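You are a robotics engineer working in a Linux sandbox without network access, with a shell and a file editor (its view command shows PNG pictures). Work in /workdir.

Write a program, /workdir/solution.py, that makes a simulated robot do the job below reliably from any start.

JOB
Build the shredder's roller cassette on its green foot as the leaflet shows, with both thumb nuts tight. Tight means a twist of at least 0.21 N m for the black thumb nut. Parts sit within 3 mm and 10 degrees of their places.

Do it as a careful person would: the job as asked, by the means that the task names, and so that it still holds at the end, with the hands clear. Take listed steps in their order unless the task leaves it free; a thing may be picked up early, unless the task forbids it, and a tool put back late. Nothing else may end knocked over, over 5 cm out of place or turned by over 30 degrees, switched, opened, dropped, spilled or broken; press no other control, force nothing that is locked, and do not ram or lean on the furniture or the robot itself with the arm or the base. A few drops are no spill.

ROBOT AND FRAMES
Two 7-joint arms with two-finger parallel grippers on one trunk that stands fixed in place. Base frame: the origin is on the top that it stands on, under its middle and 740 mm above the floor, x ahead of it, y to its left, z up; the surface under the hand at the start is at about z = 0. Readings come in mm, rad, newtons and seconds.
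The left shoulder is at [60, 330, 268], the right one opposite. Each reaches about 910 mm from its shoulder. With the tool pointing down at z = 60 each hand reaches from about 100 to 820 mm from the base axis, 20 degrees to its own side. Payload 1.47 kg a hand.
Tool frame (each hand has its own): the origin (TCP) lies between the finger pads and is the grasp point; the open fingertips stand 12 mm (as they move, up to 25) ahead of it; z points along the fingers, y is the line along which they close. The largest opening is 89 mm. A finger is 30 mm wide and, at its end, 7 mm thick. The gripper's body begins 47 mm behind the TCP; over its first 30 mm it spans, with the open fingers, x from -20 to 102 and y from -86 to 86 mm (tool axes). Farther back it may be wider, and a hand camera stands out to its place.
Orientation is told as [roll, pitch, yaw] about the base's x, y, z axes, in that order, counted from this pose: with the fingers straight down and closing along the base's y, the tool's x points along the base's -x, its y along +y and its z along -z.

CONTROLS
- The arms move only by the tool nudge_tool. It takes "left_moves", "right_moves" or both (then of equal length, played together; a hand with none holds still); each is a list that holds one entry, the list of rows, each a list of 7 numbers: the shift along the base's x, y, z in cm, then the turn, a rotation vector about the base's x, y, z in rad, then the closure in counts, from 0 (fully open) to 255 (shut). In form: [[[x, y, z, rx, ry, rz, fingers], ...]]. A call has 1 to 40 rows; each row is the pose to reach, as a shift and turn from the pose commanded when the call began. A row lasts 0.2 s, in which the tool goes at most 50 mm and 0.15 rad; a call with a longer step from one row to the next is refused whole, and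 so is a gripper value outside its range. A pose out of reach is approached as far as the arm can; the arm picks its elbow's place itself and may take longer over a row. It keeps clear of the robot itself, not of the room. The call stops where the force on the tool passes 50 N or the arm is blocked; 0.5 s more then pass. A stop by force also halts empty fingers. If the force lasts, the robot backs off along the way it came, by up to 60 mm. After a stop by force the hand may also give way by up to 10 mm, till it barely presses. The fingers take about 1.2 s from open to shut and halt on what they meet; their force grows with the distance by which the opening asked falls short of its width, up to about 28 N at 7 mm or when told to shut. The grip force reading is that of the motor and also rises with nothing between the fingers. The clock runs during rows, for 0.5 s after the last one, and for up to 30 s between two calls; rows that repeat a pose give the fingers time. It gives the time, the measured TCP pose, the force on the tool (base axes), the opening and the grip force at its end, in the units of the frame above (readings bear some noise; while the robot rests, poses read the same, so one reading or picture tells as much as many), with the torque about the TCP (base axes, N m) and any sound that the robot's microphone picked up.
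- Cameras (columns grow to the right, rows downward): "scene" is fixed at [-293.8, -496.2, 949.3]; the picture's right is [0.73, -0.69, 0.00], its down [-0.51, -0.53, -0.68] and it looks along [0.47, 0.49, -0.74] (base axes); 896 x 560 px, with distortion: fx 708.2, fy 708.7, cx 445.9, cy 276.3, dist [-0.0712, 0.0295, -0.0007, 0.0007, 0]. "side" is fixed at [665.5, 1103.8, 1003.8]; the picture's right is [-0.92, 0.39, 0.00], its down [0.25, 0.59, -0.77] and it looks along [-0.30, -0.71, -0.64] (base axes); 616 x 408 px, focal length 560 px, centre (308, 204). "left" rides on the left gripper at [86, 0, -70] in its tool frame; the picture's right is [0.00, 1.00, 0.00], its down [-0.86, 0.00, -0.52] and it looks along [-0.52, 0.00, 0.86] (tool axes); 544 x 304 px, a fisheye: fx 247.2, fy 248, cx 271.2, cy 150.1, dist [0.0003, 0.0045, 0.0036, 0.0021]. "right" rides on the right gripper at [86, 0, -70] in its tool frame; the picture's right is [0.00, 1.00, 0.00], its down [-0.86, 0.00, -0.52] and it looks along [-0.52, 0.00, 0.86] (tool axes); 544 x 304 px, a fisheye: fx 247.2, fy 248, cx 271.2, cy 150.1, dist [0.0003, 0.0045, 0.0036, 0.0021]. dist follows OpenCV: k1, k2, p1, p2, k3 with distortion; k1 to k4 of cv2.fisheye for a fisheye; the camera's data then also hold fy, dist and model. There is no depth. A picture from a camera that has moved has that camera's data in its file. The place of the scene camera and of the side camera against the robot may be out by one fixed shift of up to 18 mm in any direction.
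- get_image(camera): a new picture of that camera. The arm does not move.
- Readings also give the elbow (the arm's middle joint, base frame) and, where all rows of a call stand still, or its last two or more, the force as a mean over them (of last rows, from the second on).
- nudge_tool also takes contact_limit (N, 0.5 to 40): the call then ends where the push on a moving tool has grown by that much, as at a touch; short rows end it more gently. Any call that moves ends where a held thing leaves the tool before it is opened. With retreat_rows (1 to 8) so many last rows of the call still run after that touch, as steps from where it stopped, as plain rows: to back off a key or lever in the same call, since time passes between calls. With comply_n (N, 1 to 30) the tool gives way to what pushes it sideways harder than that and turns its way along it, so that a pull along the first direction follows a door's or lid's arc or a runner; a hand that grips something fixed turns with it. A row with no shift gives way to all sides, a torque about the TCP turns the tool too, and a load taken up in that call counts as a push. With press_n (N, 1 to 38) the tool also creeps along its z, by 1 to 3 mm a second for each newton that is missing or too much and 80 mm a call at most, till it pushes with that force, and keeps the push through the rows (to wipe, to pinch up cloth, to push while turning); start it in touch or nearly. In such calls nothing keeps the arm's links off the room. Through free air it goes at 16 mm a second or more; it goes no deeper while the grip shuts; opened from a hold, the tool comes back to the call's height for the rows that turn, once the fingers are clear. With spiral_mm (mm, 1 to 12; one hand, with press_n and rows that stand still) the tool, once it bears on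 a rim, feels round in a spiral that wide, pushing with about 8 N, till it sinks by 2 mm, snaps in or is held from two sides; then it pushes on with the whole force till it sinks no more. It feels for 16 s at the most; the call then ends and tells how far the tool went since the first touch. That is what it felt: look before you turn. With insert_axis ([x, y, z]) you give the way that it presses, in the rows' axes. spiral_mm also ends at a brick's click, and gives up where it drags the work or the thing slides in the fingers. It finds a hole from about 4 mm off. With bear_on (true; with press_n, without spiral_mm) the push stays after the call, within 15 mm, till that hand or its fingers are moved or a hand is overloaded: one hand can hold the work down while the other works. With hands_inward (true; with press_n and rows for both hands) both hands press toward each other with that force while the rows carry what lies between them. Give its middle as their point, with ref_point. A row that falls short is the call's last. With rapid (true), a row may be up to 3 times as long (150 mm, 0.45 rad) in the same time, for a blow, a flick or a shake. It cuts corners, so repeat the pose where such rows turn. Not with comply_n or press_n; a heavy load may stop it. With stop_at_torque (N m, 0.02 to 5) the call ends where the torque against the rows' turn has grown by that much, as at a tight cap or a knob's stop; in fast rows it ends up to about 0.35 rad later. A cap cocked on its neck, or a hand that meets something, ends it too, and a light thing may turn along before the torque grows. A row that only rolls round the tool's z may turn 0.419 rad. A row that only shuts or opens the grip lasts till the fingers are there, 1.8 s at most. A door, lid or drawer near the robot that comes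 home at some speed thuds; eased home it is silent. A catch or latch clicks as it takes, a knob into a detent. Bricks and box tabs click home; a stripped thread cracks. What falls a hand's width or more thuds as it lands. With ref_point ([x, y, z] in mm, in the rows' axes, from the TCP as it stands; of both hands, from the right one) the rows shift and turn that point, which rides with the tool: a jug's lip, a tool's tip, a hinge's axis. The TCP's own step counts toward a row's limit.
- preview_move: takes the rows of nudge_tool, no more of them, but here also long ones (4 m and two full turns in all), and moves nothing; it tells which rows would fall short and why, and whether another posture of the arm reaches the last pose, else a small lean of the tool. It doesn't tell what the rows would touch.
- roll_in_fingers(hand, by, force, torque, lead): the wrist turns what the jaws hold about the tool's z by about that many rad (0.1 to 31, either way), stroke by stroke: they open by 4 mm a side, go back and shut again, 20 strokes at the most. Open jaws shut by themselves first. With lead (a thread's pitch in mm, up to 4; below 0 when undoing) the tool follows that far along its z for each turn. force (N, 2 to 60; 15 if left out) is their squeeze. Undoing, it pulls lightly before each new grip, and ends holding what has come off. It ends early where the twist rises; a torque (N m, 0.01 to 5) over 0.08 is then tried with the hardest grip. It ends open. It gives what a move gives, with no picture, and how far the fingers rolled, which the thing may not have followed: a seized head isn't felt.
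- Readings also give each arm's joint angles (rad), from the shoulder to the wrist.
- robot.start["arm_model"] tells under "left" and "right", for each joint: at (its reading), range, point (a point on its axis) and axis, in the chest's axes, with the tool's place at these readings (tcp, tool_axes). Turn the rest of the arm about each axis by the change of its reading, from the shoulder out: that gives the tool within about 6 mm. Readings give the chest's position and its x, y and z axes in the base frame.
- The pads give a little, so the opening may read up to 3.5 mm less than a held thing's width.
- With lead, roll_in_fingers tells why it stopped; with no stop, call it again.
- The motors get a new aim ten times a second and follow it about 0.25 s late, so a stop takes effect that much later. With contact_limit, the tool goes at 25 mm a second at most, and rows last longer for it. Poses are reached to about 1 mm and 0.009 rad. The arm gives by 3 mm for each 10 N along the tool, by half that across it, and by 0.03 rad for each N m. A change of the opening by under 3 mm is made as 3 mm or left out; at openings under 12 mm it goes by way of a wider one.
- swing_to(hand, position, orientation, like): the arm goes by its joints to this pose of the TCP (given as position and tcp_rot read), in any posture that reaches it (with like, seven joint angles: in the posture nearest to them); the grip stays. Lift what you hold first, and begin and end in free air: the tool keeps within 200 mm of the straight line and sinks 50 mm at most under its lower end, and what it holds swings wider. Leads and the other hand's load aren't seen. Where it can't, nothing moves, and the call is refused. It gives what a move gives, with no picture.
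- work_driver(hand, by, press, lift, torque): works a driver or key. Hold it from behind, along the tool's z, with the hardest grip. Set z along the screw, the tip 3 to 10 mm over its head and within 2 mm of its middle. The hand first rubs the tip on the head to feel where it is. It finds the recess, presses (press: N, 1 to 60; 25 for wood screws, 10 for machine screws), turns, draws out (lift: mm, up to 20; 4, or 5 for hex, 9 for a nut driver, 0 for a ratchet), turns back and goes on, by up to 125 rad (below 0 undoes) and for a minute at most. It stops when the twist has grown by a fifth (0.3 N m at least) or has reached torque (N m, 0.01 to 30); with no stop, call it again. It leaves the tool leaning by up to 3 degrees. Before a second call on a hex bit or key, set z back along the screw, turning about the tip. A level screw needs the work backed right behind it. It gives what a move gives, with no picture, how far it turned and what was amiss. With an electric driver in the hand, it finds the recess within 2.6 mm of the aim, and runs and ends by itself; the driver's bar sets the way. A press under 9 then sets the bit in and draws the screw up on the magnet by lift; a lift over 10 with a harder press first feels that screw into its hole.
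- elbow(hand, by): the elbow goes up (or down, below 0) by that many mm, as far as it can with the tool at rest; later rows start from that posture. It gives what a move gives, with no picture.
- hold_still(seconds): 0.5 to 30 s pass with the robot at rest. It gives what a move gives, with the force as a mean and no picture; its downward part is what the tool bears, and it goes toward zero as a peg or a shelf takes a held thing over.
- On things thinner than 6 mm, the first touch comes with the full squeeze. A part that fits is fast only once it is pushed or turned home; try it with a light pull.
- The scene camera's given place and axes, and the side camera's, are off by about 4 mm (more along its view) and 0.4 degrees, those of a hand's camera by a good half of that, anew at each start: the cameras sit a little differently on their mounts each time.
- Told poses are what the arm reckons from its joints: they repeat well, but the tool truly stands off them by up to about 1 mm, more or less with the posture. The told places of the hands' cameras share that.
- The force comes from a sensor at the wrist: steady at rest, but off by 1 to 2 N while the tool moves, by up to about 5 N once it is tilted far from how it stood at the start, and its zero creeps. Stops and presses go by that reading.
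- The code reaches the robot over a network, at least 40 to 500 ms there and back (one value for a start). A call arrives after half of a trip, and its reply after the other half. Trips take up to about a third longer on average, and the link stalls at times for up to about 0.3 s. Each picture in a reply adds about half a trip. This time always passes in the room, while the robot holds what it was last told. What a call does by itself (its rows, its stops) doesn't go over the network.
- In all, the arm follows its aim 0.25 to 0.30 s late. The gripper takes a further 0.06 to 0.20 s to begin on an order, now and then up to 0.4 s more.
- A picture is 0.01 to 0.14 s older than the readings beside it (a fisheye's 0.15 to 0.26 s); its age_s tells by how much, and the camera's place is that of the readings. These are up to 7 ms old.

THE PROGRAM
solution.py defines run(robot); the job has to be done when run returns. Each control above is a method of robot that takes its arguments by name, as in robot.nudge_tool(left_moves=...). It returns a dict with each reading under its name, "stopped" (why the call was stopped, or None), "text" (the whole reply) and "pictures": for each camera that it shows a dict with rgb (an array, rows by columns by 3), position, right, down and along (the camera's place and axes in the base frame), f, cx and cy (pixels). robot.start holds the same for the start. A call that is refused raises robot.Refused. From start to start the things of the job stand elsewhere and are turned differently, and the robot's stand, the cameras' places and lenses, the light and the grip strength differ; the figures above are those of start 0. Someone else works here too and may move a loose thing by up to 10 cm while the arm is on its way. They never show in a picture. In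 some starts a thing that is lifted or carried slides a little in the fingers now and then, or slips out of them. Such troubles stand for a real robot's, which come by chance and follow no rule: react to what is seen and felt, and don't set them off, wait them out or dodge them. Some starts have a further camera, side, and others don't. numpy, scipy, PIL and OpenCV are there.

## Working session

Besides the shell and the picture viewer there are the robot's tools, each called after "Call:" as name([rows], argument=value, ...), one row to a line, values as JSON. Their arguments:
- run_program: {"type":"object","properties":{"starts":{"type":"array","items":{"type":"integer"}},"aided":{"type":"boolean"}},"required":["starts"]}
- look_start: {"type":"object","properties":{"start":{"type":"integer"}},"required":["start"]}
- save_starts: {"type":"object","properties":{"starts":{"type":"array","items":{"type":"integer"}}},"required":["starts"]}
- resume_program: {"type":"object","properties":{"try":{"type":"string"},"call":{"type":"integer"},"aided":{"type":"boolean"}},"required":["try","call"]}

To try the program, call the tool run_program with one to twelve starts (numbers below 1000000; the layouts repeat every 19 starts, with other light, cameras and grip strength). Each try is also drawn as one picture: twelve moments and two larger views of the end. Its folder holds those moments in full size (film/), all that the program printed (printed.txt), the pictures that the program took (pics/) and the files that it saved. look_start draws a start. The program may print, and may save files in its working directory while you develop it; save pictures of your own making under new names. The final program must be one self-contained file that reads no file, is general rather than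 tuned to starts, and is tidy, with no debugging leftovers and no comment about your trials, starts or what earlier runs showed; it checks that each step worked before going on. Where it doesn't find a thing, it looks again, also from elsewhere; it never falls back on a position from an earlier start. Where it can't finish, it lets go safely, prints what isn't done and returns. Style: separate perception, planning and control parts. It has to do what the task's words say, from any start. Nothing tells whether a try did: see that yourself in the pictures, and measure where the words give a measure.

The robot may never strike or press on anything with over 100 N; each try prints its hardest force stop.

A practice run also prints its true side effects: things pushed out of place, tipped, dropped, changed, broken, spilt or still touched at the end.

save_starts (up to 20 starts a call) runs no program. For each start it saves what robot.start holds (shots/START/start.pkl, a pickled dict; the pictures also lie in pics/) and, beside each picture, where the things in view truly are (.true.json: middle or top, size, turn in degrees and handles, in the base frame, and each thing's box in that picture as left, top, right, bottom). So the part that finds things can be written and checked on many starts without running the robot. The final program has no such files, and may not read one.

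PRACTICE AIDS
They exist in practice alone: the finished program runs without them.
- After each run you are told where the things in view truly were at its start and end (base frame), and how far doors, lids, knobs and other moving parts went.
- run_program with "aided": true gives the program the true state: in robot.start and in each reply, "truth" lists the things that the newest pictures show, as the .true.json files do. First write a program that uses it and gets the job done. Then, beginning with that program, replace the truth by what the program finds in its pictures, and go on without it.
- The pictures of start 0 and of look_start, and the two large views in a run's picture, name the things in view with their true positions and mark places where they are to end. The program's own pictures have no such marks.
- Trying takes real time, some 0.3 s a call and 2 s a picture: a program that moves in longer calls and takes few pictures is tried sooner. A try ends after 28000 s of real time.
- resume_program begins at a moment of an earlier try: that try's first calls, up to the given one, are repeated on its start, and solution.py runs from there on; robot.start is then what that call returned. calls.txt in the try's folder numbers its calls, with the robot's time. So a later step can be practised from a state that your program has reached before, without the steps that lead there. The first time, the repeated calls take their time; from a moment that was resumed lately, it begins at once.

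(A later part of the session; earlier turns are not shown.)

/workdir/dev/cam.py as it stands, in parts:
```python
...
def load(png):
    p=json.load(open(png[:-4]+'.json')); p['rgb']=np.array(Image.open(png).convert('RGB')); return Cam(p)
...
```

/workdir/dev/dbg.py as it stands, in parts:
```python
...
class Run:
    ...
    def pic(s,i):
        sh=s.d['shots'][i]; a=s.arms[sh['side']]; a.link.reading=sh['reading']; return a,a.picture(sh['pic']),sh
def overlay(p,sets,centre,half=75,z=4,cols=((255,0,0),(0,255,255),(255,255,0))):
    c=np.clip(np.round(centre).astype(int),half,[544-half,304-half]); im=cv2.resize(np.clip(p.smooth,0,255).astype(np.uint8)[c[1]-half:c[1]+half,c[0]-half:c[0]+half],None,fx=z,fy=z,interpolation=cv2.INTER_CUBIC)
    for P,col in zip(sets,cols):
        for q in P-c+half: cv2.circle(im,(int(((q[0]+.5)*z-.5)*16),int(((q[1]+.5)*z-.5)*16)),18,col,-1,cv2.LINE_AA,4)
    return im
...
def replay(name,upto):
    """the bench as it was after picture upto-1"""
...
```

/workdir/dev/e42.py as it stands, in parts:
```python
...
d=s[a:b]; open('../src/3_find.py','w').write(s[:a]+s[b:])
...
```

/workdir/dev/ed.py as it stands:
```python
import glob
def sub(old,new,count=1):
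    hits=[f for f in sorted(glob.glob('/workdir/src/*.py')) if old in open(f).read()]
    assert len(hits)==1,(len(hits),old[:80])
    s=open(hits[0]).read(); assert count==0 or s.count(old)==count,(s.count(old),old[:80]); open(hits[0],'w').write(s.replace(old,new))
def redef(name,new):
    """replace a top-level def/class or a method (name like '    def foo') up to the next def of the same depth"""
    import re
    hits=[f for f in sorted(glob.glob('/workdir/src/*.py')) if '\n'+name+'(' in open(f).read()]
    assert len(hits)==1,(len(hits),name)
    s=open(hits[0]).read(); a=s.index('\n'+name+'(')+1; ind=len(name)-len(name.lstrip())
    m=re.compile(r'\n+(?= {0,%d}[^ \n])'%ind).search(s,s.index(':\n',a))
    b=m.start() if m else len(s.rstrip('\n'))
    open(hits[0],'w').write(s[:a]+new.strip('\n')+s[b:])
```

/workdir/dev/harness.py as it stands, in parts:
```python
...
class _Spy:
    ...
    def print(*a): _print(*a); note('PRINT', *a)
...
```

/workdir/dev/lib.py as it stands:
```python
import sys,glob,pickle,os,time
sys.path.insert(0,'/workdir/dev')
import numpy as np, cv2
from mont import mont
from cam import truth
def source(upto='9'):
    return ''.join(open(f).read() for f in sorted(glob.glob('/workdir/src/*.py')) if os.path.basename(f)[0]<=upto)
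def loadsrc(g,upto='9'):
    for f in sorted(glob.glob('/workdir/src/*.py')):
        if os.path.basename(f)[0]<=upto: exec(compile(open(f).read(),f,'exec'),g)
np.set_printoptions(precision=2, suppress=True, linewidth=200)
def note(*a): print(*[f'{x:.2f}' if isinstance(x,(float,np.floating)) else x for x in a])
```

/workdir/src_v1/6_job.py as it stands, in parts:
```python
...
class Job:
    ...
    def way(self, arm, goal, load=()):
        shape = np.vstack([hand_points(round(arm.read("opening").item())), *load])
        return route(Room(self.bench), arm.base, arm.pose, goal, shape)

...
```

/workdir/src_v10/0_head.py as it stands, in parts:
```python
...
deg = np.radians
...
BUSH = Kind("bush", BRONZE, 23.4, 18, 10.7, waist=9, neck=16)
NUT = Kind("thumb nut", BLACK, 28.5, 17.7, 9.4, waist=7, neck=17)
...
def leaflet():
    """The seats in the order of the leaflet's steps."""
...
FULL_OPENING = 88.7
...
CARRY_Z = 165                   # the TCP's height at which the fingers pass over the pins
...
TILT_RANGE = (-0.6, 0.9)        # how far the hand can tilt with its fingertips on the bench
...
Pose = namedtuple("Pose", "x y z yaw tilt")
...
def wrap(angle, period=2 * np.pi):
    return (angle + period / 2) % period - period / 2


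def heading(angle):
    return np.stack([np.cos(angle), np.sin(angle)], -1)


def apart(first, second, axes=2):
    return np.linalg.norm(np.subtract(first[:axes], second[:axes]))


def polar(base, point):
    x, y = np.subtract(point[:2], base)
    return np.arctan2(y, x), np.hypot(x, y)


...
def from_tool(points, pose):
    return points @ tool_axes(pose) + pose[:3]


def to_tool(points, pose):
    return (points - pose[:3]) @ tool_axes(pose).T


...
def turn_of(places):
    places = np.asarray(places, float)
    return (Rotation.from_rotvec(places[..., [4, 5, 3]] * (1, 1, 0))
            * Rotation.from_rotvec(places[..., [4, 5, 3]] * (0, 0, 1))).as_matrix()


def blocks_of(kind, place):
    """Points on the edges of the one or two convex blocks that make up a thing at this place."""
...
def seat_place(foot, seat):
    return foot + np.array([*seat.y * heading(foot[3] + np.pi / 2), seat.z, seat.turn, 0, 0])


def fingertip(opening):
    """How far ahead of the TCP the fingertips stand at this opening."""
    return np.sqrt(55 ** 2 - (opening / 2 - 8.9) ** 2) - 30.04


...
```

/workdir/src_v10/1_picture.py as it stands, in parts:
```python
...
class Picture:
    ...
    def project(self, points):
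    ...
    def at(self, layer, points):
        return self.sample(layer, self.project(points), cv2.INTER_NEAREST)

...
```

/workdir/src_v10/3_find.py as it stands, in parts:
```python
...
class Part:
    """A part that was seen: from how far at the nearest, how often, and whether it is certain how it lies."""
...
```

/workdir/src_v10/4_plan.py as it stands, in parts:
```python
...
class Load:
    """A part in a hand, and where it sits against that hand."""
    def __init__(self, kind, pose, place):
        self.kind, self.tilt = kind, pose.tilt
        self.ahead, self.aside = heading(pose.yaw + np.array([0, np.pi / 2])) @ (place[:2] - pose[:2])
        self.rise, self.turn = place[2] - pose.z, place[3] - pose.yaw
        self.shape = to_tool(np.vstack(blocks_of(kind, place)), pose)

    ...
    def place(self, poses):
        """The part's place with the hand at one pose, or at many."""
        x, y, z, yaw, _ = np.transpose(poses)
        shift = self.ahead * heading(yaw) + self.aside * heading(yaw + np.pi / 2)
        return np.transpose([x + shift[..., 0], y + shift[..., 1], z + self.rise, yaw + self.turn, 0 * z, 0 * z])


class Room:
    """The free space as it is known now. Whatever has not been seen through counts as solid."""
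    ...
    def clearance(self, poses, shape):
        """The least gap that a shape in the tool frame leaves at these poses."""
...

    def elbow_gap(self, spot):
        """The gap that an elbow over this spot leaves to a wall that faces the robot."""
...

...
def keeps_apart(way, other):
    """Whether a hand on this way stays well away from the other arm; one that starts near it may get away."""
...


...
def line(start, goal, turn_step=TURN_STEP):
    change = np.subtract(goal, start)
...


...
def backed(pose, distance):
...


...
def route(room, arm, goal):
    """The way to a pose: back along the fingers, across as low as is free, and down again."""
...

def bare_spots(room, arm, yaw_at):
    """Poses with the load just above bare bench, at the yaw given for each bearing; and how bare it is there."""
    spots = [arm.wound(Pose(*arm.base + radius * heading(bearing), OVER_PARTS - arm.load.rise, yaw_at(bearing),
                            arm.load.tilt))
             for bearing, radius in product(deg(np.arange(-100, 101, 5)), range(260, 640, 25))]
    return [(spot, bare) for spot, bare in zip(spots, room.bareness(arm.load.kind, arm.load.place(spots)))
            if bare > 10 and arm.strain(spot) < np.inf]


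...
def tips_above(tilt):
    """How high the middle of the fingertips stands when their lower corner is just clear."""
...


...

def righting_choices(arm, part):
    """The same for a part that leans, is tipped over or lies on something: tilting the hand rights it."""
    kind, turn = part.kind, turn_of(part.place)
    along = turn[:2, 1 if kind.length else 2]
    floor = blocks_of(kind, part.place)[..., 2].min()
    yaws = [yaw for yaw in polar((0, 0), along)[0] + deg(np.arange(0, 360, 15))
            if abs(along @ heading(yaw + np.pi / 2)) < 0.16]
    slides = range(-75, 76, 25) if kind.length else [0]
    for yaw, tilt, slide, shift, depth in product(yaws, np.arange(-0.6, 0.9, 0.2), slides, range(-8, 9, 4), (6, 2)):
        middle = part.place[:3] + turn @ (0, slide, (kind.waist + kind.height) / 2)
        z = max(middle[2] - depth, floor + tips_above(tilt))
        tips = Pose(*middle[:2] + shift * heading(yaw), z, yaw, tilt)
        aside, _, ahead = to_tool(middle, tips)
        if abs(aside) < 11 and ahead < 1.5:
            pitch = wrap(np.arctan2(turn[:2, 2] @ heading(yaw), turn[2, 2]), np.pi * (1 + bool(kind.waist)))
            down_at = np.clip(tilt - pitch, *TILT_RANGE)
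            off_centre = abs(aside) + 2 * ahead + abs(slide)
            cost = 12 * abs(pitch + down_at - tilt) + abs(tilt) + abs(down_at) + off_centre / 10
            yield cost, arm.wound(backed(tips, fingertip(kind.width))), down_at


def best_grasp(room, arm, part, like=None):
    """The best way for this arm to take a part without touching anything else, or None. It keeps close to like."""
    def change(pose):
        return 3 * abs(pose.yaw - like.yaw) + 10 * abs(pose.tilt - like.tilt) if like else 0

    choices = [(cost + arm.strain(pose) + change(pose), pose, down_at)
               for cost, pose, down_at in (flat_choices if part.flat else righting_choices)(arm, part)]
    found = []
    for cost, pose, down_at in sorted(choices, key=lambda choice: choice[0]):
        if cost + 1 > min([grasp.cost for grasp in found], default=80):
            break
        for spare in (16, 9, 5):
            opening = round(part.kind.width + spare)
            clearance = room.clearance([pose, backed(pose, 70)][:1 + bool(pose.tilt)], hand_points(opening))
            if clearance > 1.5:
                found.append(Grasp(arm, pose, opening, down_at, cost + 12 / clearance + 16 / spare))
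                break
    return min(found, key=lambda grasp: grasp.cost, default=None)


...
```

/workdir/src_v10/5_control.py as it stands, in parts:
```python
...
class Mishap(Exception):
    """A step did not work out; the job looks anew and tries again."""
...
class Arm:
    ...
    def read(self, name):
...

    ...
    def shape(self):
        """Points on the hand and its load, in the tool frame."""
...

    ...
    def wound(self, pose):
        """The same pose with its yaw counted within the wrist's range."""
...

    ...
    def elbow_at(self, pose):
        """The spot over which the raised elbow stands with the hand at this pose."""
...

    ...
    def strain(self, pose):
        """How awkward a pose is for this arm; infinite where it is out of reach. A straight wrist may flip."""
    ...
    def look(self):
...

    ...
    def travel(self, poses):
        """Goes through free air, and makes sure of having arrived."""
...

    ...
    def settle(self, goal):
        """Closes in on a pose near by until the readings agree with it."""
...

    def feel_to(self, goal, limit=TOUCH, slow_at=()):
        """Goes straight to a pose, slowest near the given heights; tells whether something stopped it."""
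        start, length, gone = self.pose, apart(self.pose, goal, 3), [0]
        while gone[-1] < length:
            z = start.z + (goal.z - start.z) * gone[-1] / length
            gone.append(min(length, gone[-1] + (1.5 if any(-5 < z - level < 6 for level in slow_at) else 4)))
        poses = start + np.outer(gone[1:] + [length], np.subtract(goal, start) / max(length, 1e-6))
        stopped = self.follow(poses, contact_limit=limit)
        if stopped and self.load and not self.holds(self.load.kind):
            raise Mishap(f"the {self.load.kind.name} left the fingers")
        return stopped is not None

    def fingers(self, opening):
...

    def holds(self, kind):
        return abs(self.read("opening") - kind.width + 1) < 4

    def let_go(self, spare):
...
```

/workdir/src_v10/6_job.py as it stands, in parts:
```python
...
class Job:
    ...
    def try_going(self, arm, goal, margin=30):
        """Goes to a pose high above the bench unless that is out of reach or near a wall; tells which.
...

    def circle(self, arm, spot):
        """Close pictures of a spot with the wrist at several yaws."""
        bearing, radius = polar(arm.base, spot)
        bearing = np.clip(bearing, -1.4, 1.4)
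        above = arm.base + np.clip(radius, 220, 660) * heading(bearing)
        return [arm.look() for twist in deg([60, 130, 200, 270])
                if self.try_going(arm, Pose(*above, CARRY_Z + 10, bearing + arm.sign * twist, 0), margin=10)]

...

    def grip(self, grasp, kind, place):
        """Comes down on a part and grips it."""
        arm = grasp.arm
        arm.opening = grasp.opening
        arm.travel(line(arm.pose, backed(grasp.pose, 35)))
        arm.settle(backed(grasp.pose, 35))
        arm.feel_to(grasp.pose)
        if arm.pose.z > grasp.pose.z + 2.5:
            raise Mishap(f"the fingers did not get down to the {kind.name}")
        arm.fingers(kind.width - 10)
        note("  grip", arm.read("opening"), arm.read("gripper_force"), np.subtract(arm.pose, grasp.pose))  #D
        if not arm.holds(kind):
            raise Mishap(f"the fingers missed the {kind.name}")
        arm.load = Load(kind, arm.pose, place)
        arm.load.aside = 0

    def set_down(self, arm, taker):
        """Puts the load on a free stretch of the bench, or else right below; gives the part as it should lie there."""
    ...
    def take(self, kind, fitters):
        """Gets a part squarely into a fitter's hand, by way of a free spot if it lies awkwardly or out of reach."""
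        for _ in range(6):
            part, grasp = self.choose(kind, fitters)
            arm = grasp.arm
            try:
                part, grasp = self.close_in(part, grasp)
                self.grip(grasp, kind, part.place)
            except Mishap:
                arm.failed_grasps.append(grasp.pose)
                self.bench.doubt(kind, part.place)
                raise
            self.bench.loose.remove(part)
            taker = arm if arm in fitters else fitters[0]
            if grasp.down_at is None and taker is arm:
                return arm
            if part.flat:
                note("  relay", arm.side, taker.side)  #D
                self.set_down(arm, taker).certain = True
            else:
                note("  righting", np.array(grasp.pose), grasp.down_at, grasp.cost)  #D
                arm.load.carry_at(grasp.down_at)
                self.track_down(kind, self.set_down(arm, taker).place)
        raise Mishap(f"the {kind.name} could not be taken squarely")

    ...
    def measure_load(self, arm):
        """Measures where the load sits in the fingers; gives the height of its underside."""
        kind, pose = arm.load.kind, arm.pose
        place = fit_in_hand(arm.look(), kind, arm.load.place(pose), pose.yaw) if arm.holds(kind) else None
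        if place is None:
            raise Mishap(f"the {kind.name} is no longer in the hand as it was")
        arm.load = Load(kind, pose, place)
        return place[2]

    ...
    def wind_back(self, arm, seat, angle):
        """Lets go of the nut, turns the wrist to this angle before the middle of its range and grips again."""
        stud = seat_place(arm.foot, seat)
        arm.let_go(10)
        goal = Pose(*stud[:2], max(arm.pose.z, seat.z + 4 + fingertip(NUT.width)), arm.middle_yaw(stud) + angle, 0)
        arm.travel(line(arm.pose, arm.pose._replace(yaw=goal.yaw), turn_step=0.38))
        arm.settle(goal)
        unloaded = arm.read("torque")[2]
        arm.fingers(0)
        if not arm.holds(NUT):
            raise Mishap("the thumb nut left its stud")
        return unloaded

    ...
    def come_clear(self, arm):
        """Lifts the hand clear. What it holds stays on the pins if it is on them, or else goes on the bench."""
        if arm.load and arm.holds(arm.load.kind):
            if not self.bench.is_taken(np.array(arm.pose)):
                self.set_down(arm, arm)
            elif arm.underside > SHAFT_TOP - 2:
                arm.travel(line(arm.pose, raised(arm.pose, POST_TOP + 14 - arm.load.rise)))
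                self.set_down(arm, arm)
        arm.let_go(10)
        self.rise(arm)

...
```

```bash
cd /workdir; n=$(grep -n "STEP bush -22" runs/068_start1022/log.txt | head -1 | cut -d: -f1); tail -n +$((n-45)) runs/068_start1022/log.txt | cut -c1-190 | head -85; for d in runs/068_*; do echo $d $(grep -c TRUST $d/log.txt); done; for r in 058 062; do grep -c TRUST runs/${r}_*/log.txt | tr '\n' ' ' | sed 's/runs.//g; s/.log.txt//g'; done
```

```text
  closer [361.11 459.06   0.     0.     0.     0.  ] [361.11 459.06  35.39   2.09   0.  ] 39 1.51
  grip 24.1 25.1 [-0.21  0.24 -0.29  0.    0.01]
DROP bush 9 21 [102.  95.  67.]
PRINT Trying again, as (practice drop).
STEP bush 22 97 1331.70
  rise [431.7  230.2   78.7    1.56   0.  ] [431.7  230.2  165.     1.56   0.  ]
    pic 148 left call 765
    truth ribbed steel ring [330.0, 172.0, 89.0] 31.00 0 tcp [330.4 172.7 175.5]
  on pins 1 0.21 0.00 [0.33 0.3  6.33] 0.01
    pic 149 left call 768
    truth ribbed steel ring [330.0, 172.0, 89.0] 31.00 0 tcp [330.6 171.8 174.2]
    pic 150 left call 771
    truth ribbed steel ring [330.0, 172.0, 89.0] 31.00 0 tcp [330.3 172.2 175.4]
  elbow left 85.52 58.64 0.54 [-0.52  0.39]
    pic 151 left call 775
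    truth ribbed steel ring [330.0, 172.0, 89.0] 31.00 0 tcp [330.2 172.3 175. ]
  elbow left 98.74 21.48 0.60 [-0.49  0.15]
    pic 152 left call 779
    truth ribbed steel ring [330.0, 172.0, 89.0] 31.00 0 tcp [330.7 172.8 175.2]
  on pins 5 0.16 0.00 [0.35 0.99 8.58] 0.03
    pic 153 left call 782
    pic 154 left call 785
  elbow left 43.75 43.75 -0.59 [-0.26 -0.59]
    pic 155 left call 789
    truth bronze bush [435.0, 252.0, 9.0] -96.00 0 tcp [435.9 252.6 175.6]
  elbow left 28.56 28.56 -0.42 [-0.24 -0.42]
    pic 156 left call 793
    truth bronze bush [435.0, 252.0, 9.0] -96.00 0 tcp [436.7 253.2 175.1]
    pic 157 left call 796
    truth bronze bush [435.0, 252.0, 9.0] -96.00 0 tcp [435.5 253.5 174.7]
  stray bush [435.04 252.54  16.19] 1.29/1/2 1.29/2/11 1.29/2/11 1.28/1/10 1.26/4/24
  level? [0.7  0.98 0.35]
  CASE 10 True
  STRAY bush [434.86 252.67   0.     0.     0.     0.  ]
    pic 158 left call 800
    truth bronze bush [435.0, 252.0, 9.0] -96.00 0 tcp [435.1 253.2  98. ]
  closer [434.97 252.61   0.     0.     0.     0.  ] [434.97 252.61  35.39   1.31   0.  ] 39 1.93
  grip 24.1 24.5 [-0.07 -0.21  0.01  0.    0.01]
    pic 159 left call 806
    truth bronze bush [330.0, 173.0, 142.0] -82.00 1 tcp [330.3 172.1 168.2]
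  in hand [0.85 0.74 0.74 0.6  0.66] [ 0.31  0.43  0.3  -0.   -0.06]
  lowered 97.90 [-0.3 -0.1 -0.1 -0.  -0. ]
    pic 160 left call 812
    truth bronze bush [330.0, 172.0, 106.0] -81.00 0 tcp [330.4 172.4 175.5]
  on pins 1 0.97 1.00 [-0.06 -0.26  0.69] 0.01
STEP bush -22 97 1409.80
  elbow left 59.15 10.52 -0.39 [-0.48 -0.07]
  TRUST bush [490.08 112.9    0.     0.     0.     0.  ] 10
    pic 161 left call 817
    truth bronze bush [496.0, 114.0, 9.0] 59.00 180 tcp [490.8 112.7  97.6]
  closer [490.32 113.71   0.     0.     0.     0.  ] [490.32 113.71  35.39   0.26   0.  ] 39 4.00
  grip 16.1 16.5 [-0.12 -0.41  0.51 -0.   -0.  ]
PRINT Trying again, as the fingers missed the bush.
STEP bush -22 97 1427.60
  rise [490.2  113.3   35.8    0.26  -0.  ] [490.2  113.3  165.     0.26  -0.  ]
    pic 162 left call 826
    pic 163 left call 829
  elbow left 52.50 52.50 -0.38 [-0.46 -0.38]
    pic 164 left call 833
    truth green end plate [330.0, 150.0, 101.0] 90.00 0 tcp [330.2 150.4 174.9]
    pic 165 left call 836
    truth green end plate [330.0, 150.0, 101.0] 90.00 0 tcp [330.  150.5 175.5]
    pic 166 left call 839
    truth green end plate [330.0, 150.0, 101.0] 90.00 0 tcp [330.4 150.  175.1]
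    pic 167 left call 842
    truth green end plate [330.0, 150.0, 101.0] 90.00 0 tcp [330.3 150.2 174.6]
  CASE 11 False
  TRUST bush [496.17 115.33   0.     0.     0.     0.  ] 2
  elbow left 101.23 84.33 -0.61 [-0.48 -0.53]
  parked left True [278.4 640.9]
    pic 168 right call 849
    truth bronze bush [496.0, 115.0, 9.0] 59.00 180 tcp [496.1 115.1  96.9]
  closer [491.69 116.88   0.     0.     0.     0.  ] [491.69 116.88  35.39  -0.26   0.  ] 39 5.43
  grip 16.1 16.3 [ 0.31 -0.18 -0.29 -0.   -0.  ]
PRINT Trying again, as the fingers missed the bush.
STEP bush -22 97 1481.30
  rise [492.   116.7   35.1   -0.27  -0.  ] [492.   116.7  165.    -0.27  -0.  ]
  elbow right 93.01 57.15 -0.30 [-0.7  -0.19]
  parked right True [ 226. -568.]
    pic 169 left call 861
    pic 170 left call 864
    pic 171 left call 867
    truth green end plate [330.0, 150.0, 101.0] 90.00 0 tcp [330.6 150.5 174.3]
    pic 172 left call 870
    truth green end plate [330.0, 150.0, 101.0] 90.00 0 tcp [330.3 150.7 175.5]
runs/068_start1020 9
runs/068_start1021 10
runs/068_start1022 10
runs/068_start1024 11
runs/068_start1025 9
runs/068_start1027 10
runs/068_start1028 9
runs/068_start1029 0
runs/068_start1032 7
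runs/068_start1033 17grep: runs/058_*/log.txt: No such file or directory
grep: runs/062_*/log.txt: No such file or directory
```

```bash
cd /workdir/dev; cat > v39.py <<'E'
from dbg import *
import sys
r,b=replay('068_start1022',161)
room=Room(b); print('walls',room.walls[[0,5,10,15,20,25,30]])
a=r.arms['left']; a.link.reading=dict(r.d['calls'][0]); 
sh=r.d['shots'][160]; 
c=[c for c in r.d['calls'] if abs(c['time']-1409.8)<0.2][0]; a.link.reading=c
spot=np.array([490.08,112.9,0,0,0,0])
bearing,radius=polar(a.base,spot); above=a.base+radius*heading(bearing)
for tw in deg([60,130,200,270]):
    goal=Pose(*above,175,bearing+tw,0); way=route(room,a,goal); high=way[way[:,2]>goal.z-15]
    print(np.degrees(tw),len(way),room.clearance(high[len(high)//3:],a.shape),room.clearance([goal],a.shape),room.elbow_gap(a.elbow_at(goal)),keeps_apart(way,r.arms['right']))
E
python3 v39.py; cd ..; ls runs | grep -c 058; ls runs/062_start112 | head; grep -c "Trying again" runs/062_*/printed.txt
```

```text
walls [ 817.55  917.32  907.38  792.   1012.38 1111.74 1082.82]
59.99999999999999 22 8.0 8.0 509.80819887657447 True
130.0 18 -8.0 -8.0 509.80819887657447 True
200.0 25 -8.0 -8.0 509.80819887657447 True
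270.0 34 -8.0 -8.0 509.80819887657447 True
12
calls.txt
film
film.png
pics
printed.txt
solution.py
runs/062_start112/printed.txt:1
runs/062_start113/printed.txt:0
runs/062_start114/printed.txt:0
runs/062_start115/printed.txt:0
runs/062_start116/printed.txt:5
runs/062_start117/printed.txt:13
runs/062_start118/printed.txt:0
runs/062_start119/printed.txt:1
runs/062_start120/printed.txt:0
runs/062_start121/printed.txt:1
runs/062_start122/printed.txt:0
runs/062_start123/printed.txt:1
```

```bash
cd /workdir/dev; cat >> v39.py <<'E'
im=np.zeros((*b.clear.shape[1:],3),np.uint8)
for i,v in enumerate((255,190,130,70)): im[(b.clear[i]>0)&(im[...,0]==0)]=v
im=np.ascontiguousarray(im)
im=cv2.resize(im,None,fx=3,fy=3,interpolation=cv2.INTER_NEAREST)
def px(p): return (int((p[1]-room.origin[1])/4*3),int((p[0]-room.origin[0])/4*3))
for tw,col in ((60,(255,0,0)),(200,(0,160,0))):
    for q in from_tool(a.shape,Pose(*above,175,bearing+deg(tw),0)): cv2.circle(im,px(q),1,col,-1)
cv2.circle(im,px(spot),6,(0,0,255),2)
im=im[150:900,400:1400][::-1,::-1]
sc=r.d['start']['pictures']['scene']['rgb']
out=np.zeros((750,1000+896,3),np.uint8); out[:,:1000]=im; out[:560,1000:]=sc
from PIL import Image; Image.fromarray(out).resize((1422,562)).save('/workdir/tmp/m.png')
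E
python3 v39.py >/dev/null
```

```text
(no output)
```

View /workdir/tmp/m.png

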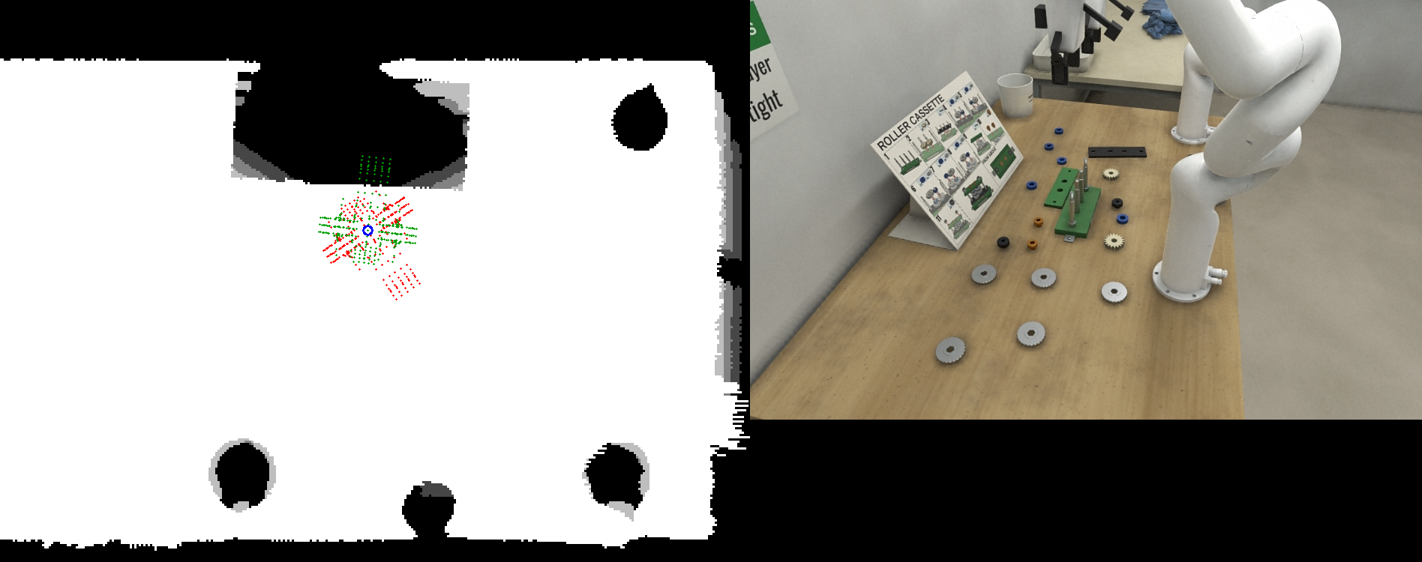

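```bash
cd /workdir; for d in runs/068_*; do echo "== $d"; grep -n "TRUST" $d/log.txt | sed 's/ \+/ /g' | cut -c1-42 | awk 'NR==1||NR==3||NR==7' | tr '\n' ';'; echo; n=$(grep -n "TRUST" $d/log.txt | head -1 | cut -d: -f1); [ -n "$n" ] && head -$n $d/log.txt | grep "DROP\|righting\|STRAY\|relay" | tail -3 | sed 's/ \+/ /g' | cut -c1-80 | tr '\n' ';'; echo; grep "truth bronze\|truth black thumb" $d/log.txt | tail -1; done
```

```text
== runs/068_start1020
425: TRUST bush [532.44 167.95 0. 0. 0. 0.;442: TRUST bush [533.02 168.93 0. -0. 0. 0;530: TRUST bush [533.3 168.67 0. -0. 0. 0.;
 STRAY end plate [200.94 -16.6 0. -0.01 0. 0. ];DROP bush 12 17 [110. 43. 168.];DROP bush 19 25 [124. 45. 168.];
    truth bronze bush [278.0, 440.0, 9.0] -170.00 0 tcp [276.4 440.1  97.6]
== runs/068_start1021
545: TRUST bush [558.49 292.13 0. -0. 0. 0;580: TRUST bush [558.03 294.26 0. 0. 0. 0.;648: TRUST bush [558.15 299.04 0. 0. 0. 0.;
 STRAY bush [260.08 -6.16 7.35 0. -0.47 -1.03]; righting [248.08 -0.67 31.41 -0.43 -0.2 ] 0.90 3.21; STRAY bush [213.68 -12.25 0. 0. 0. 0. ];
== runs/068_start1022
560: TRUST bush [490.08 112.9 0. 0. 0. 0. ;604: TRUST bush [495.65 115.92 0. 0. 0. 0.;669: TRUST bush [495.97 116.57 0. 0. 0. 0.;
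 STRAY bush [360.95 458.67 0. 0. 0. 0. ];DROP bush 9 21 [102. 95. 67.]; STRAY bush [434.86 252.67 0. 0. 0. 0. ];
    truth bronze bush [496.0, 116.0, 9.0] 60.00 180 tcp [495.3 116.6  96.9]
== runs/068_start1024
128: TRUST gear [452.99 154.58 0. -0.38 0.;769: TRUST bush [512.05 303.25 0. 0. 0. 0.;836: TRUST bush [513.76 305.09 0. 0. 0. 0.;
DROP gear 11 25 [ 96. 170. 56.]; STRAY gear [425.13 325.19 0. -0.29 0. 0. ];
    truth bronze bush [330.0, 172.0, 106.0] -100.00 0 tcp [330.3 172.2 174.8]
== runs/068_start1025
1231: TRUST thumb nut [518. -2.23 0. 0. 0.;1283: TRUST thumb nut [561.16 -59.64 0. 0.;1358: TRUST thumb nut [ 602.19 -157.5 0. -;
 righting [458.06 122.94 32.08 4.72 -0.4 ] 0.69 1.75; STRAY thumb nut [474.99 151.69 0. 0. 0. 0. ];DROP thumb nut 15 19 [ 80. -57. 166.];
    truth bronze bush [330.0, 72.0, 106.0] 116.00 0 tcp [330.4  71.8 174.5]
== runs/068_start1027
520: TRUST bush [505.47 94.47 0. 0. 0. 0. ;555: TRUST bush [511.89 97.85 0. 0. 0. 0. ;652: TRUST bush [516.72 99.67 0. 0. 0. 0. ;
DROP bush 8 23 [-159. 96. 68.]; STRAY bush [169.22 149.84 0. 0. 0. 0. ]; relay left left;
    truth bronze bush [512.0, 97.0, 9.0] 21.00 180 tcp [501.   95.5  98.5]
== runs/068_start1028
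99: TRUST gear [448.44 254.11 0. -0.42 0. ;695: TRUST bush [447.11 198.14 0. -0. 0. 0;760: TRUST bush [448.7 198.4 0. -0. 0. 0. ;
DROP gear 20 28 [128. 137. 145.]; STRAY gear [162.35 232.15 0. -0.13 0. 0. ]; relay left left;
== runs/068_start1029


    truth bronze bush [330.0, 72.0, 106.0] -63.00 0 tcp [341.3  70.6 345.5]
== runs/068_start1032
748: TRUST bush [88.06 49.48 0. 0. 0. 0. ];792: TRUST bush [86.18 50.71 0. 0. 0. 0. ];867: TRUST bush [86.71 49.76 0. 0. 0. 0. ];
 righting [220.87 101.79 31.03 3.84 -0.2 ] 0.90 4.03; STRAY bush [393.82 343.93 0. 0. 0. 0. ];DROP bush 19 26 [-115. 11. 157.];
    truth bronze bush [394.0, 344.0, 9.0] -78.00 0 tcp [393.6 344.4  97. ]
== runs/068_start1033
193: TRUST gear cover [ 9.18 174.03 0. 0.8;541: TRUST bush [522.59 179.55 0. 0. 0. 0.;632: TRUST bush [526.61 172.76 0. 0. 0. 0.;
 STRAY gear [403.6 204.41 0.07 0. 0. 0. ]; righting [409.26 198.76 24.35 2.36 0. ] 0.00 5.94; STRAY gear [487.13 369.25 0. -0.55 0. 0. ];
    truth bronze bush [524.0, 172.0, 9.0] -20.00 180 tcp [521.1 176.  174.4]
```

```bash
cd /workdir; cat dev/x_near.py; ls dev/x_*; n=$(grep -n "STEP bush -22" runs/068_start1029/log.txt | head -1 | cut -d: -f1); tail -n +$n runs/068_start1029/log.txt | grep -v "pic \|elbow\|parked\|truth [rbg][ilr]" | sed 's/ \+/ /g' | cut -c1-150 | head -32; echo; sed -n 693,730p runs/068_start1028/log.txt | grep -v "elbow\|parked" | sed 's/ \+/ /g' | cut -c1-130 | head -24
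```

```text
_carry = Job.carry; _block = [0]
def _c(self, arm, ways):
    if _block[0]:
        _block[0] -= 1; note('BLOCKED'); return _carry(self, arm, [])
    ok = _carry(self, arm, ways); note('CARRY', ok); return ok
Job.carry = _c
def _build(self):
    self.get_to_know()
    for part in self.bench.loose:
        part.certain = part.sightings > 1
    near = sorted((p for p in self.bench.loose if p.certain and min(apart(b, p.place) for b in BASES.values()) < 135), key=lambda p: min(apart(b, p.place) for b in BASES.values()))
    for n, part in enumerate(near):
        others = [p for p in self.bench.loose if p.kind is part.kind and p.certain and apart(p.place, part.place) > 15]
        for p in others: p.certain = False; p.sightings = 1
        note('NEAR', part.kind.name, part.place)
        _block[0] = int(n == 0 and self.link.robot.start['left_position'][2] * 10 % 2 < 1)
        for _ in range(3):
            try:
                arm = self.take(part.kind, self.arms)
                self.set_down(arm, arm).certain = True
                note('DONE'); break
            except Mishap as m:
                print('Trying again, as', m); spot = self.active.pose; self.come_clear(self.active); self.track_down(part.kind, spot)
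        for p in others: p.certain = True; p.sightings = 2
Job.build = _build
dev/x_always.py
dev/x_cal.py
dev/x_d1.py
dev/x_d2.py
dev/x_d3.py
dev/x_drop.py
dev/x_elbow.py
dev/x_first.py
dev/x_flip.py
dev/x_gears.py
dev/x_near.py
dev/x_near2.py
dev/x_none.py
dev/x_nut.py
dev/x_pop.py
dev/x_probe.py
dev/x_probe2.py
dev/x_refit.py
dev/x_relay.py
dev/x_tilt.py
STEP bush -22 97 1447.50
 CASE 9 False
 margin 25
 margin 40
 margin 55
 margin 70
PRINT Trying again, as no bush is in sight and in reach.
STEP bush -22 97 1665.70
 rise [329.5 50.4 174.7 3.91 0. ] [329.5 50.4 174.7 3.91 0. ]
 on pins 1 0.30 0.00 [ 0.28 0.28 10.21] 0.03
 on pins 5 0.26 0.00 [-0.13 0.22 10.46] -0.02
 CASE 10 False
 CASE 11 False
 margin 25
 margin 40
 margin 55
 margin 70
PRINT Trying again, as no bush is in sight and in reach.
STEP bush -22 97 1946.60
 rise [329.2 50. 175.3 -3.76 0. ] [329.2 50. 175.3 -3.76 0. ]
 on pins 1 0.14 0.00 [ 0.32 -0.31 7.29] 0.01
 on pins 5 0.17 0.00 [-1.17 -1.09 8.97] 0.02
 CASE 12 False
 CASE 13 False
 margin 25
 margin 40
 margin 55
 margin 70
PRINT Trying again, as no bush is in sight and in reach.
STEP bush -22 97 2222.30
 rise [329.8 50.4 175. 3.9 -0. ] [329.8 50.4 175. 3.9 -0. ]
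 on pins 1 0.33 0.00 [-0. -0.31 11.67] 0.03

 CASE 19 False
 TRUST bush [447.11 198.14 0. -0. 0. 0. ] 2
 pic 223 left call 1232
 closer [444.6 197.59 0. 0. 0. 0. ] [440.97 191.3 39.36 4.19 0.66] 39 13.16
 grip 13.6 0.0 [ 0.13 -0.6 0.24 0. 0. ]
PRINT Trying again, as the fingers missed the bush.
STEP bush -22 97 2187.90
 rise [441. 190.8 39.5 4.19 0.66] [441. 190.8 165. 4.19 0.66]
 pic 224 left call 1242
 pic 225 left call 1245
 pic 226 left call 1248
 pic 227 left call 1251
 pic 228 left call 1254
 pic 229 left call 1258
 CASE 20 False
 TRUST bush [446.61 198.81 0. -0. 0. 0. ] 2
 pic 230 left call 1264
PRINT Trying again, as the bush is no longer where it was.
STEP bush -22 97 2233.60
 rise [426.9 165. 91.3 1.05 -0.58] [426.9 165. 165. 1.05 -0.58]
 pic 231 left call 1270
 pic 232 left call 1273
 pic 233 left call 1276
 pic 234 left call 1279
```

```bash
cd /workdir/dev; cat > v40.py <<'E'
from dbg import *
import sys
from PIL import Image
r=Run('068_start1029'); L=r.log
i=[k for k,l in enumerate(L) if 'CASE 9 ' in l][0]
pics=[int(l.split()[1]) for l in L[:i] if l.strip().startswith('pic')][-4:]
j=[k for k,l in enumerate(L) if 'STEP bush -22' in l][0]
allp=[int(l.split()[1]) for l in L[j:i] if l.strip().startswith('pic')]
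P=np.array([382,-19,10.]); tiles=[]
for n in allp[:8]+pics:
    a,p,sh=r.pic(n); c=p.project(P[None])[0]
    if not (0<c[0]<544 and 0<c[1]<304): c=np.array([272,152]); 
    t=overlay(p,[p.project(P[None])],c,half=40,z=3); tiles.append(t)
    print(n,a.side,np.array(a.pose).round(1),p.at(p.colours,P[None]))
Image.fromarray(np.vstack([np.hstack(tiles[:6]),np.hstack(tiles[6:12])])).save('/workdir/tmp/m.png')
E
python3 v40.py; sed -n '/^class Picture/,/def contrast/p' ../src/1_picture.py | grep -n -A12 "def covered_by\|def without\|def hide_hand"
```

```text
162 right [ 417.6 -199.8  344.9   -2.8    0.6] [32]
163 right [ 426.5 -428.9  345.6   -3.4    0.6] [32]
164 right [ 427.5 -427.5  344.2   -3.4    0.1] [32]
165 right [ 416.9 -200.1  345.1   -2.8    0.1] [32]
166 right [277.8 -19.2 345.3  -2.2   0.1] [32]
167 right [278.3 -18.5 344.8  -2.2   0.6] [32]
168 left [417.4 199.4 345.2   2.8   0.6] [32]
169 left [426.8 429.  344.9   3.4   0.7] [32]
204 left [329.2  49.  175.2   0.2   0. ] [16]
205 left [330.4  50.2 174.    1.5   0. ] [32]
206 left [329.5  50.2 175.2   2.7   0. ] [32]
207 left [329.5  50.3 174.8   3.9   0. ] [32]
40:    def covered_by(self, points):
41-        """Per pixel: whether it lies among these points, which stand a few mm apart."""
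42-        pixels = self.project(points).round().astype(int)[:, ::-1]
43-        layer = np.zeros_like(self.usable)
44-        layer[tuple(pixels[((pixels >= 0) & (pixels < layer.shape)).all(1)].T)] = 1
45-        return cv2.dilate(layer, disc(4))
46-
47-    def hide(self, points):
48-        """Marks the outline of a convex body as unusable."""
49-        outline = cv2.convexHull(self.project(points).round().astype(np.int32))
50-        cv2.fillConvexPoly(self.usable, outline, 0)
51-        cv2.polylines(self.usable, [outline], True, 0, 3)
52-
53:    def without(self, bodies):
54-        """The same picture with these convex bodies hidden."""
55-        other = copy.copy(self)
56-        other.usable = self.usable.copy()
57-        for points in bodies:
58-            other.hide(points)
59-        return other
60-
61:    def hide_hand(self, pose, opening):
62-        """Marks the fingers and the dark corners of the lens as unusable."""
63-        rows, columns = np.indices(self.usable.shape)
64-        self.usable[np.hypot(columns - self.centre[0], rows - self.centre[1]) > 1.05 * self.focal[0]] = 0
65-        for corners, half in finger_outline(opening):
66-            for side in (1, -1):
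67-                body = np.array([(x, side * y, z) for y, z in corners for x in (-half, half)])
68-                self.hide(from_tool(body, pose))
69-
70-    @cached_property
71-    def tones(self):
72-        """Per pixel: redness, blueness and brightness, as logarithms."""
73-        red, green, blue = np.log(self.smooth + 4).transpose(2, 0, 1)
```

View /workdir/tmp/m.png

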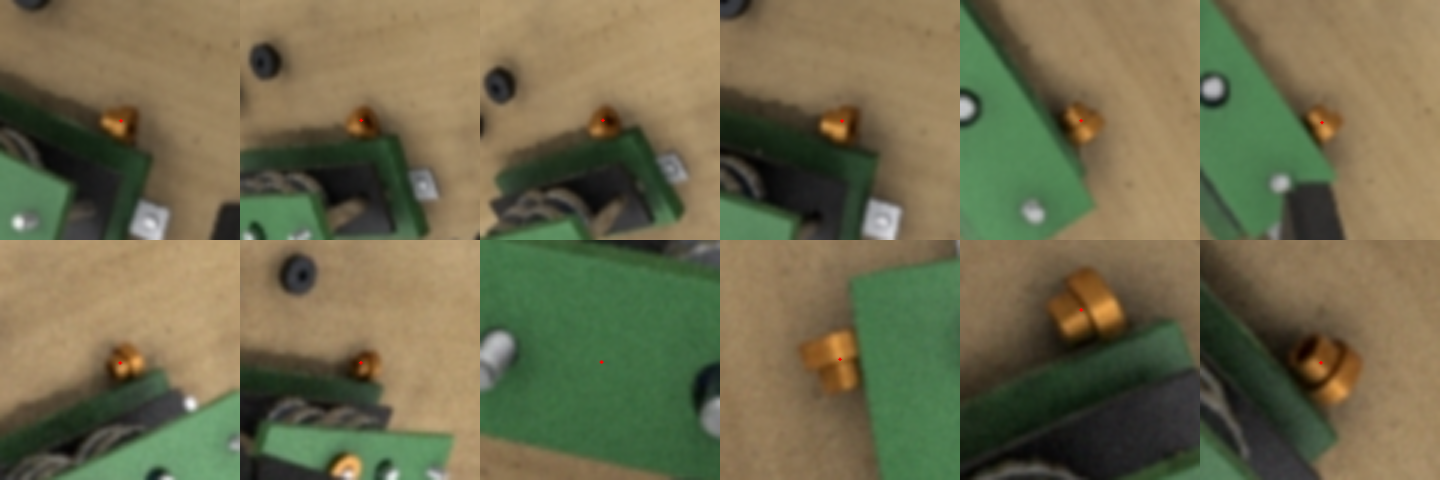

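```bash
cd /workdir; grep -n "STRAY\|DROP\|STEP bush\|righting" runs/068_start1029/log.txt | sed 's/ \+/ /g' | cut -c1-100 | grep -A30 "STEP bush 22" | head -16; sed -n '/def foot_bodies/,/^$/p' src/3_find.py
```

```text
379:STEP bush 22 97 1048.60
385:DROP bush 12 17 [ 91. -34. 169.]
387:STEP bush 22 97 1070.80
414: STRAY bush [371.87 -25.44 10.05 0. -0.71 1.11]
427:DROP bush 16 25 [-127. 33. 101.]
429:STEP bush 22 97 1170.20
460: STRAY bush [161.75 92.88 18. 0. 3.14 0. ]
462: righting [164.78 87.63 30.51 2.09 -0.6 ] 0.90 23.65
481: STRAY bush [ 338.92 -157. 7.1 0. 0.77 -0.81]
483: righting [ 329.45 -166.02 31.4 -2.38 0.2 ] -0.60 4.79
500: STRAY bush [ 343.92 -167.44 0. 0. 0. 0. ]
505:DROP bush 14 26 [-125. -8. 67.]
507:STEP bush 22 97 1367.90
534: STRAY bush [207.87 45.84 0. 0. 0. 0. ]
546:STEP bush -22 97 1447.50
626:STEP bush -22 97 1665.70
    def foot_bodies(self):
        if self.foot is None:
            return []
        x, y, _, yaw = self.foot[:4]
        return [body_of(FOOT, self.foot), Body(x, y, yaw, 15, 122, 0, 8)] + [
            Body(*self.foot[:2] + side * along * heading(yaw + np.pi / 2), 0, 0, 0, 8, top)
            for along, _, top in PINS for side in (1, -1)]
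```

```bash
cd /workdir/dev; cat > e71.py <<'E'
from ed import *
redef('    def circle', '''    def circle(self, arm, spot):
        """Close pictures of a spot with the wrist at several yaws."""
        room = Room(self.bench)
        goals = [viewpoint(room, arm, spot, twist) for twist in deg([60, 130, 200, 270])]
        return [arm.look() for goal in goals if goal and self.try_going(arm, goal, margin=10)]
''')
sub('''def bare_spots(room, arm, yaw_at):''', '''def viewpoint(room, arm, spot, twist):
    """The pose for a close look at a spot with the wrist at this twist: as nearly above it as is free, or None."""
    bearing, radius = polar(arm.base, spot)
    bearing = np.clip(bearing, -1.4, 1.4)
    above, yaw = arm.base + np.clip(radius, 220, 660) * heading(bearing), bearing + arm.sign * twist
    shifts = sorted(product(range(-90, 61, 30), range(-120, 121, 30)), key=np.linalg.norm)
    poses = (Pose(*above + shift @ heading(yaw + deg([0, 90])), CARRY_Z + 10, yaw, 0) for shift in shifts)
    return next((pose for pose in poses if arm.strain(pose) < np.inf and room.clearance([pose], arm.shape) > 12), None)


def bare_spots(room, arm, yaw_at):''')
redef('def righting_choices', '''def righting_choices(arm, part):
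    """The same for a part that leans, is tipped over or lies on something: tilting the hand rights it.

    A round part that the fingers cannot get across is gripped anyhow, just to bring it into the open.
    """
    kind, turn = part.kind, turn_of(part.place)
    along = turn[:2, 1 if kind.length else 2]
    floor = blocks_of(kind, part.place)[..., 2].min()
    yaws = polar((0, 0), along)[0] + deg(np.arange(0, 360, 180 if kind.length else 15))
    slides = range(-75, 76, 25) if kind.length else [0]
    for yaw, tilt, slide, shift, depth in product(yaws, np.arange(-0.6, 0.9, 0.2), slides, range(-8, 9, 4), (6, 2)):
        middle = part.place[:3] + turn @ (0, slide, (kind.waist + kind.height) / 2)
        z = max(middle[2] - depth, floor + tips_above(tilt))
        tips = Pose(*middle[:2] + shift * heading(yaw), z, yaw, tilt)
        aside, _, ahead = to_tool(middle, tips)
        if abs(aside) < 11 and ahead < 1.5:
            skew = abs(along @ heading(yaw + np.pi / 2))
            if skew < 0.16:
                pitch = wrap(np.arctan2(turn[:2, 2] @ heading(yaw), turn[2, 2]), np.pi * (1 + bool(kind.waist)))
                down_at = np.clip(tilt - pitch, *TILT_RANGE)
                cost = 12 * abs(pitch + down_at - tilt)
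            else:
                down_at, cost = tilt, 45 + 20 * skew * (1 - skew)
            cost += abs(tilt) + abs(down_at) + (abs(aside) + 2 * ahead + abs(slide)) / 10
            yield cost, arm.wound(backed(tips, fingertip(kind.width))), down_at
''')
sub('''    found = []
    for cost, pose, down_at in sorted(choices, key=lambda choice: choice[0]):
        if cost + 1 > min([grasp.cost for grasp in found], default=80):
            break
        for spare in (16, 9, 5):
            opening = round(part.kind.width + spare)
''', '''    found, edges = [], np.vstack(blocks_of(part.kind, part.place))
    for cost, pose, down_at in sorted(choices, key=lambda choice: choice[0]):
        if cost + 1 > min([grasp.cost for grasp in found], default=80):
            break
        for spare in (16, 9, 5):
            opening = round(2 * abs(to_tool(edges, pose)[:, 1]).max() + spare)
''')
sub('''        self.kind, self.tilt = kind, pose.tilt
''', '''        self.kind, self.width, self.tilt = kind, kind.width, pose.tilt
''')
sub('''    def holds(self, kind):
        return abs(self.read("opening") - kind.width + 1) < 4
''', '''    def holds(self, width):
        return abs(self.read("opening") - width + 1) < 4
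''')
sub('self.holds(self.load.kind)', 'self.holds(self.load.width)')
sub('arm.holds(arm.load.kind)', 'arm.holds(arm.load.width)')
sub('pose.yaw) if arm.holds(kind) else None', 'pose.yaw) if arm.holds(kind.width) else None')
sub('arm.holds(NUT)', 'arm.holds(NUT.width)')
redef('    def grip', '''    def grip(self, grasp, kind, place):
        """Comes down on a part and grips it. For one that is only to be put down again, any hold will do."""
        arm, squarely = grasp.arm, grasp.down_at is None
        arm.opening = grasp.opening
        arm.travel(line(arm.pose, backed(grasp.pose, 35)))
        arm.settle(backed(grasp.pose, 35))
        arm.feel_to(grasp.pose)
        if arm.pose.z > grasp.pose.z + 2.5:
            raise Mishap(f"the fingers did not get down to the {kind.name}")
        arm.fingers(kind.width - 10 if squarely else 0)
        note("  grip", arm.read("opening"), arm.read("gripper_force"), np.subtract(arm.pose, grasp.pose))  #D
        width = kind.width if squarely else max(arm.read("opening"), 12)
        if not arm.holds(width):
            raise Mishap(f"the fingers missed the {kind.name}")
        arm.load = Load(kind, arm.pose, place)
        arm.load.aside, arm.load.width = 0, width
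''')
sub('''            if part.flat:
                note("  relay"''', '''            if part.flat and arm.holds(kind.width):
                note("  relay"''')
E
python3 e71.py; grep -n "holds(" ../src/*.py x_drop.py | cut -c1-140; tail -12 ../runs/068_start1021/log.txt | sed 's/ \+/ /g' | cut -c1-200
```

```text
../src/5_control.py:201:        if stopped and self.load and not self.holds(self.load.width):
../src/5_control.py:209:    def holds(self, width):
../src/6_job.py:286:        if not arm.holds(width):
../src/6_job.py:317:            if part.flat and arm.holds(kind.width):
../src/6_job.py:331:        place = fit_in_hand(arm.look(), kind, arm.load.place(pose), pose.yaw) if arm.holds(kind.width) else None
../src/6_job.py:451:        if not arm.holds(NUT.width):
../src/6_job.py:484:        if arm.load and arm.holds(arm.load.width):
 ~~~~~~~~~^^
 File "solution.py", line 1931, in build
 self.fill(seat)
 ~~~~~~~~~^^^^^^
 File "solution.py", line 1913, in fill
 raise Mishap(f"the {seat.kind.name} could not be seated")
<run_path>.Mishap: the bush could not be seated

PRINT Not done, as the bush could not be seated. Still to be fitted: bush, thumb nut, thumb nut.
 rise [555.9 296.2 39.2 -2.88 0.66] [555.9 296.2 165. -2.88 0.66]
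PRINT The right hand may not be clear, as the right hand did not get where it was sent (None).
PRINT sim 2221 s, real 1638 s, cpu 133 s, 1238 calls, 230 pics
```

```bash
cd /workdir/dev; cat > v41.py <<'E'
from dbg import *
import time
cases={'1020':(533,168),'1021':(558,294),'1022':(496,115),'1024':(513,304),'1025':(518,-2),'1027':(512,97),'1028':(447,198),'1032':(87,50),'1033':(524,172),'1029':(382,-19)}
for n,spot in cases.items():
    r,b=replay('068_start'+n,24)
    for s in leaflet()[:14]: b.built[s]=Part(s.kind,seat_place(b.foot,s))
    b.loose=[]; room=Room(b); out=[]
    for a in r.arms.values():
        a.link.reading=r.d['start']; a.foot=b.foot
        a.opening=FULL_OPENING
        vs=[viewpoint(room,a,np.array(spot),t) for t in deg([60,130,200,270])]
        out.append([None if v is None else round(apart(v,spot)) for v in vs])
    places=[np.array([*spot,18,0,np.pi,0])] if n!='1029' else [np.array([371.87,-25.44,10.05,0,-0.71,1.11])]
    t=time.time()
    gs=[best_grasp(room,a,Part(BUSH,places[0])) for a in r.arms.values()]
    print(n,out,[None if g is None else (np.round(g.pose[3:],1).tolist(),g.opening,round(float(g.down_at),1),round(g.cost)) for g in gs],round(time.time()-t,1))
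E
python3 v41.py
```

```text
1020 [[67, 85, None, 85], [49, 82, 98, 106]] [([0.3, -0.4], 39, 0.9, 32), ([0.3, -0.4], 39, 0.9, 33)] 1.9
1021 [[90, 124, 108, 85], [138, 162, 196, 151]] [None, None] 1.9
1022 [[30, 42, 134, 42], [30, 60, 85, 60]] [([0.8, -0.6], 39, 0.9, 24), ([-1.0, -0.6], 39, 0.9, 28)] 0.4
1024 [[60, 108, 60, 67], [119, 143, 114, 182]] [None, None] 2.1
1025 [[30, 60, 134, 67], [30, 60, None, 60]] [([0.8, -0.6], 39, 0.9, 24), ([-1.0, -0.6], 39, 0.9, 26)] 0.3
1027 [[42, 60, None, 60], [30, 60, 85, 95]] [([0.5, -0.4], 39, 0.9, 30), ([-0.5, -0.6], 39, 0.9, 26)] 1.6
1028 [[42, 42, 134, 60], [30, 60, 67, 108]] [([0.8, -0.4], 32, 0.9, 31), ([-0.3, -0.4], 39, 0.9, 31)] 1.9
1032 [[44, 76, 62, 51], [122, 62, 38, 38]] [([3.7, -0.4], 39, 0.9, 28), ([-2.6, -0.6], 39, 0.9, 34)] 1.5
1033 [[60, 85, 30, 42], [47, 23, 56, None]] [None, None] 3.9
1029 [[0, 0, 0, 0], [0, 0, 0, 0]] [None, None] 14.3
```

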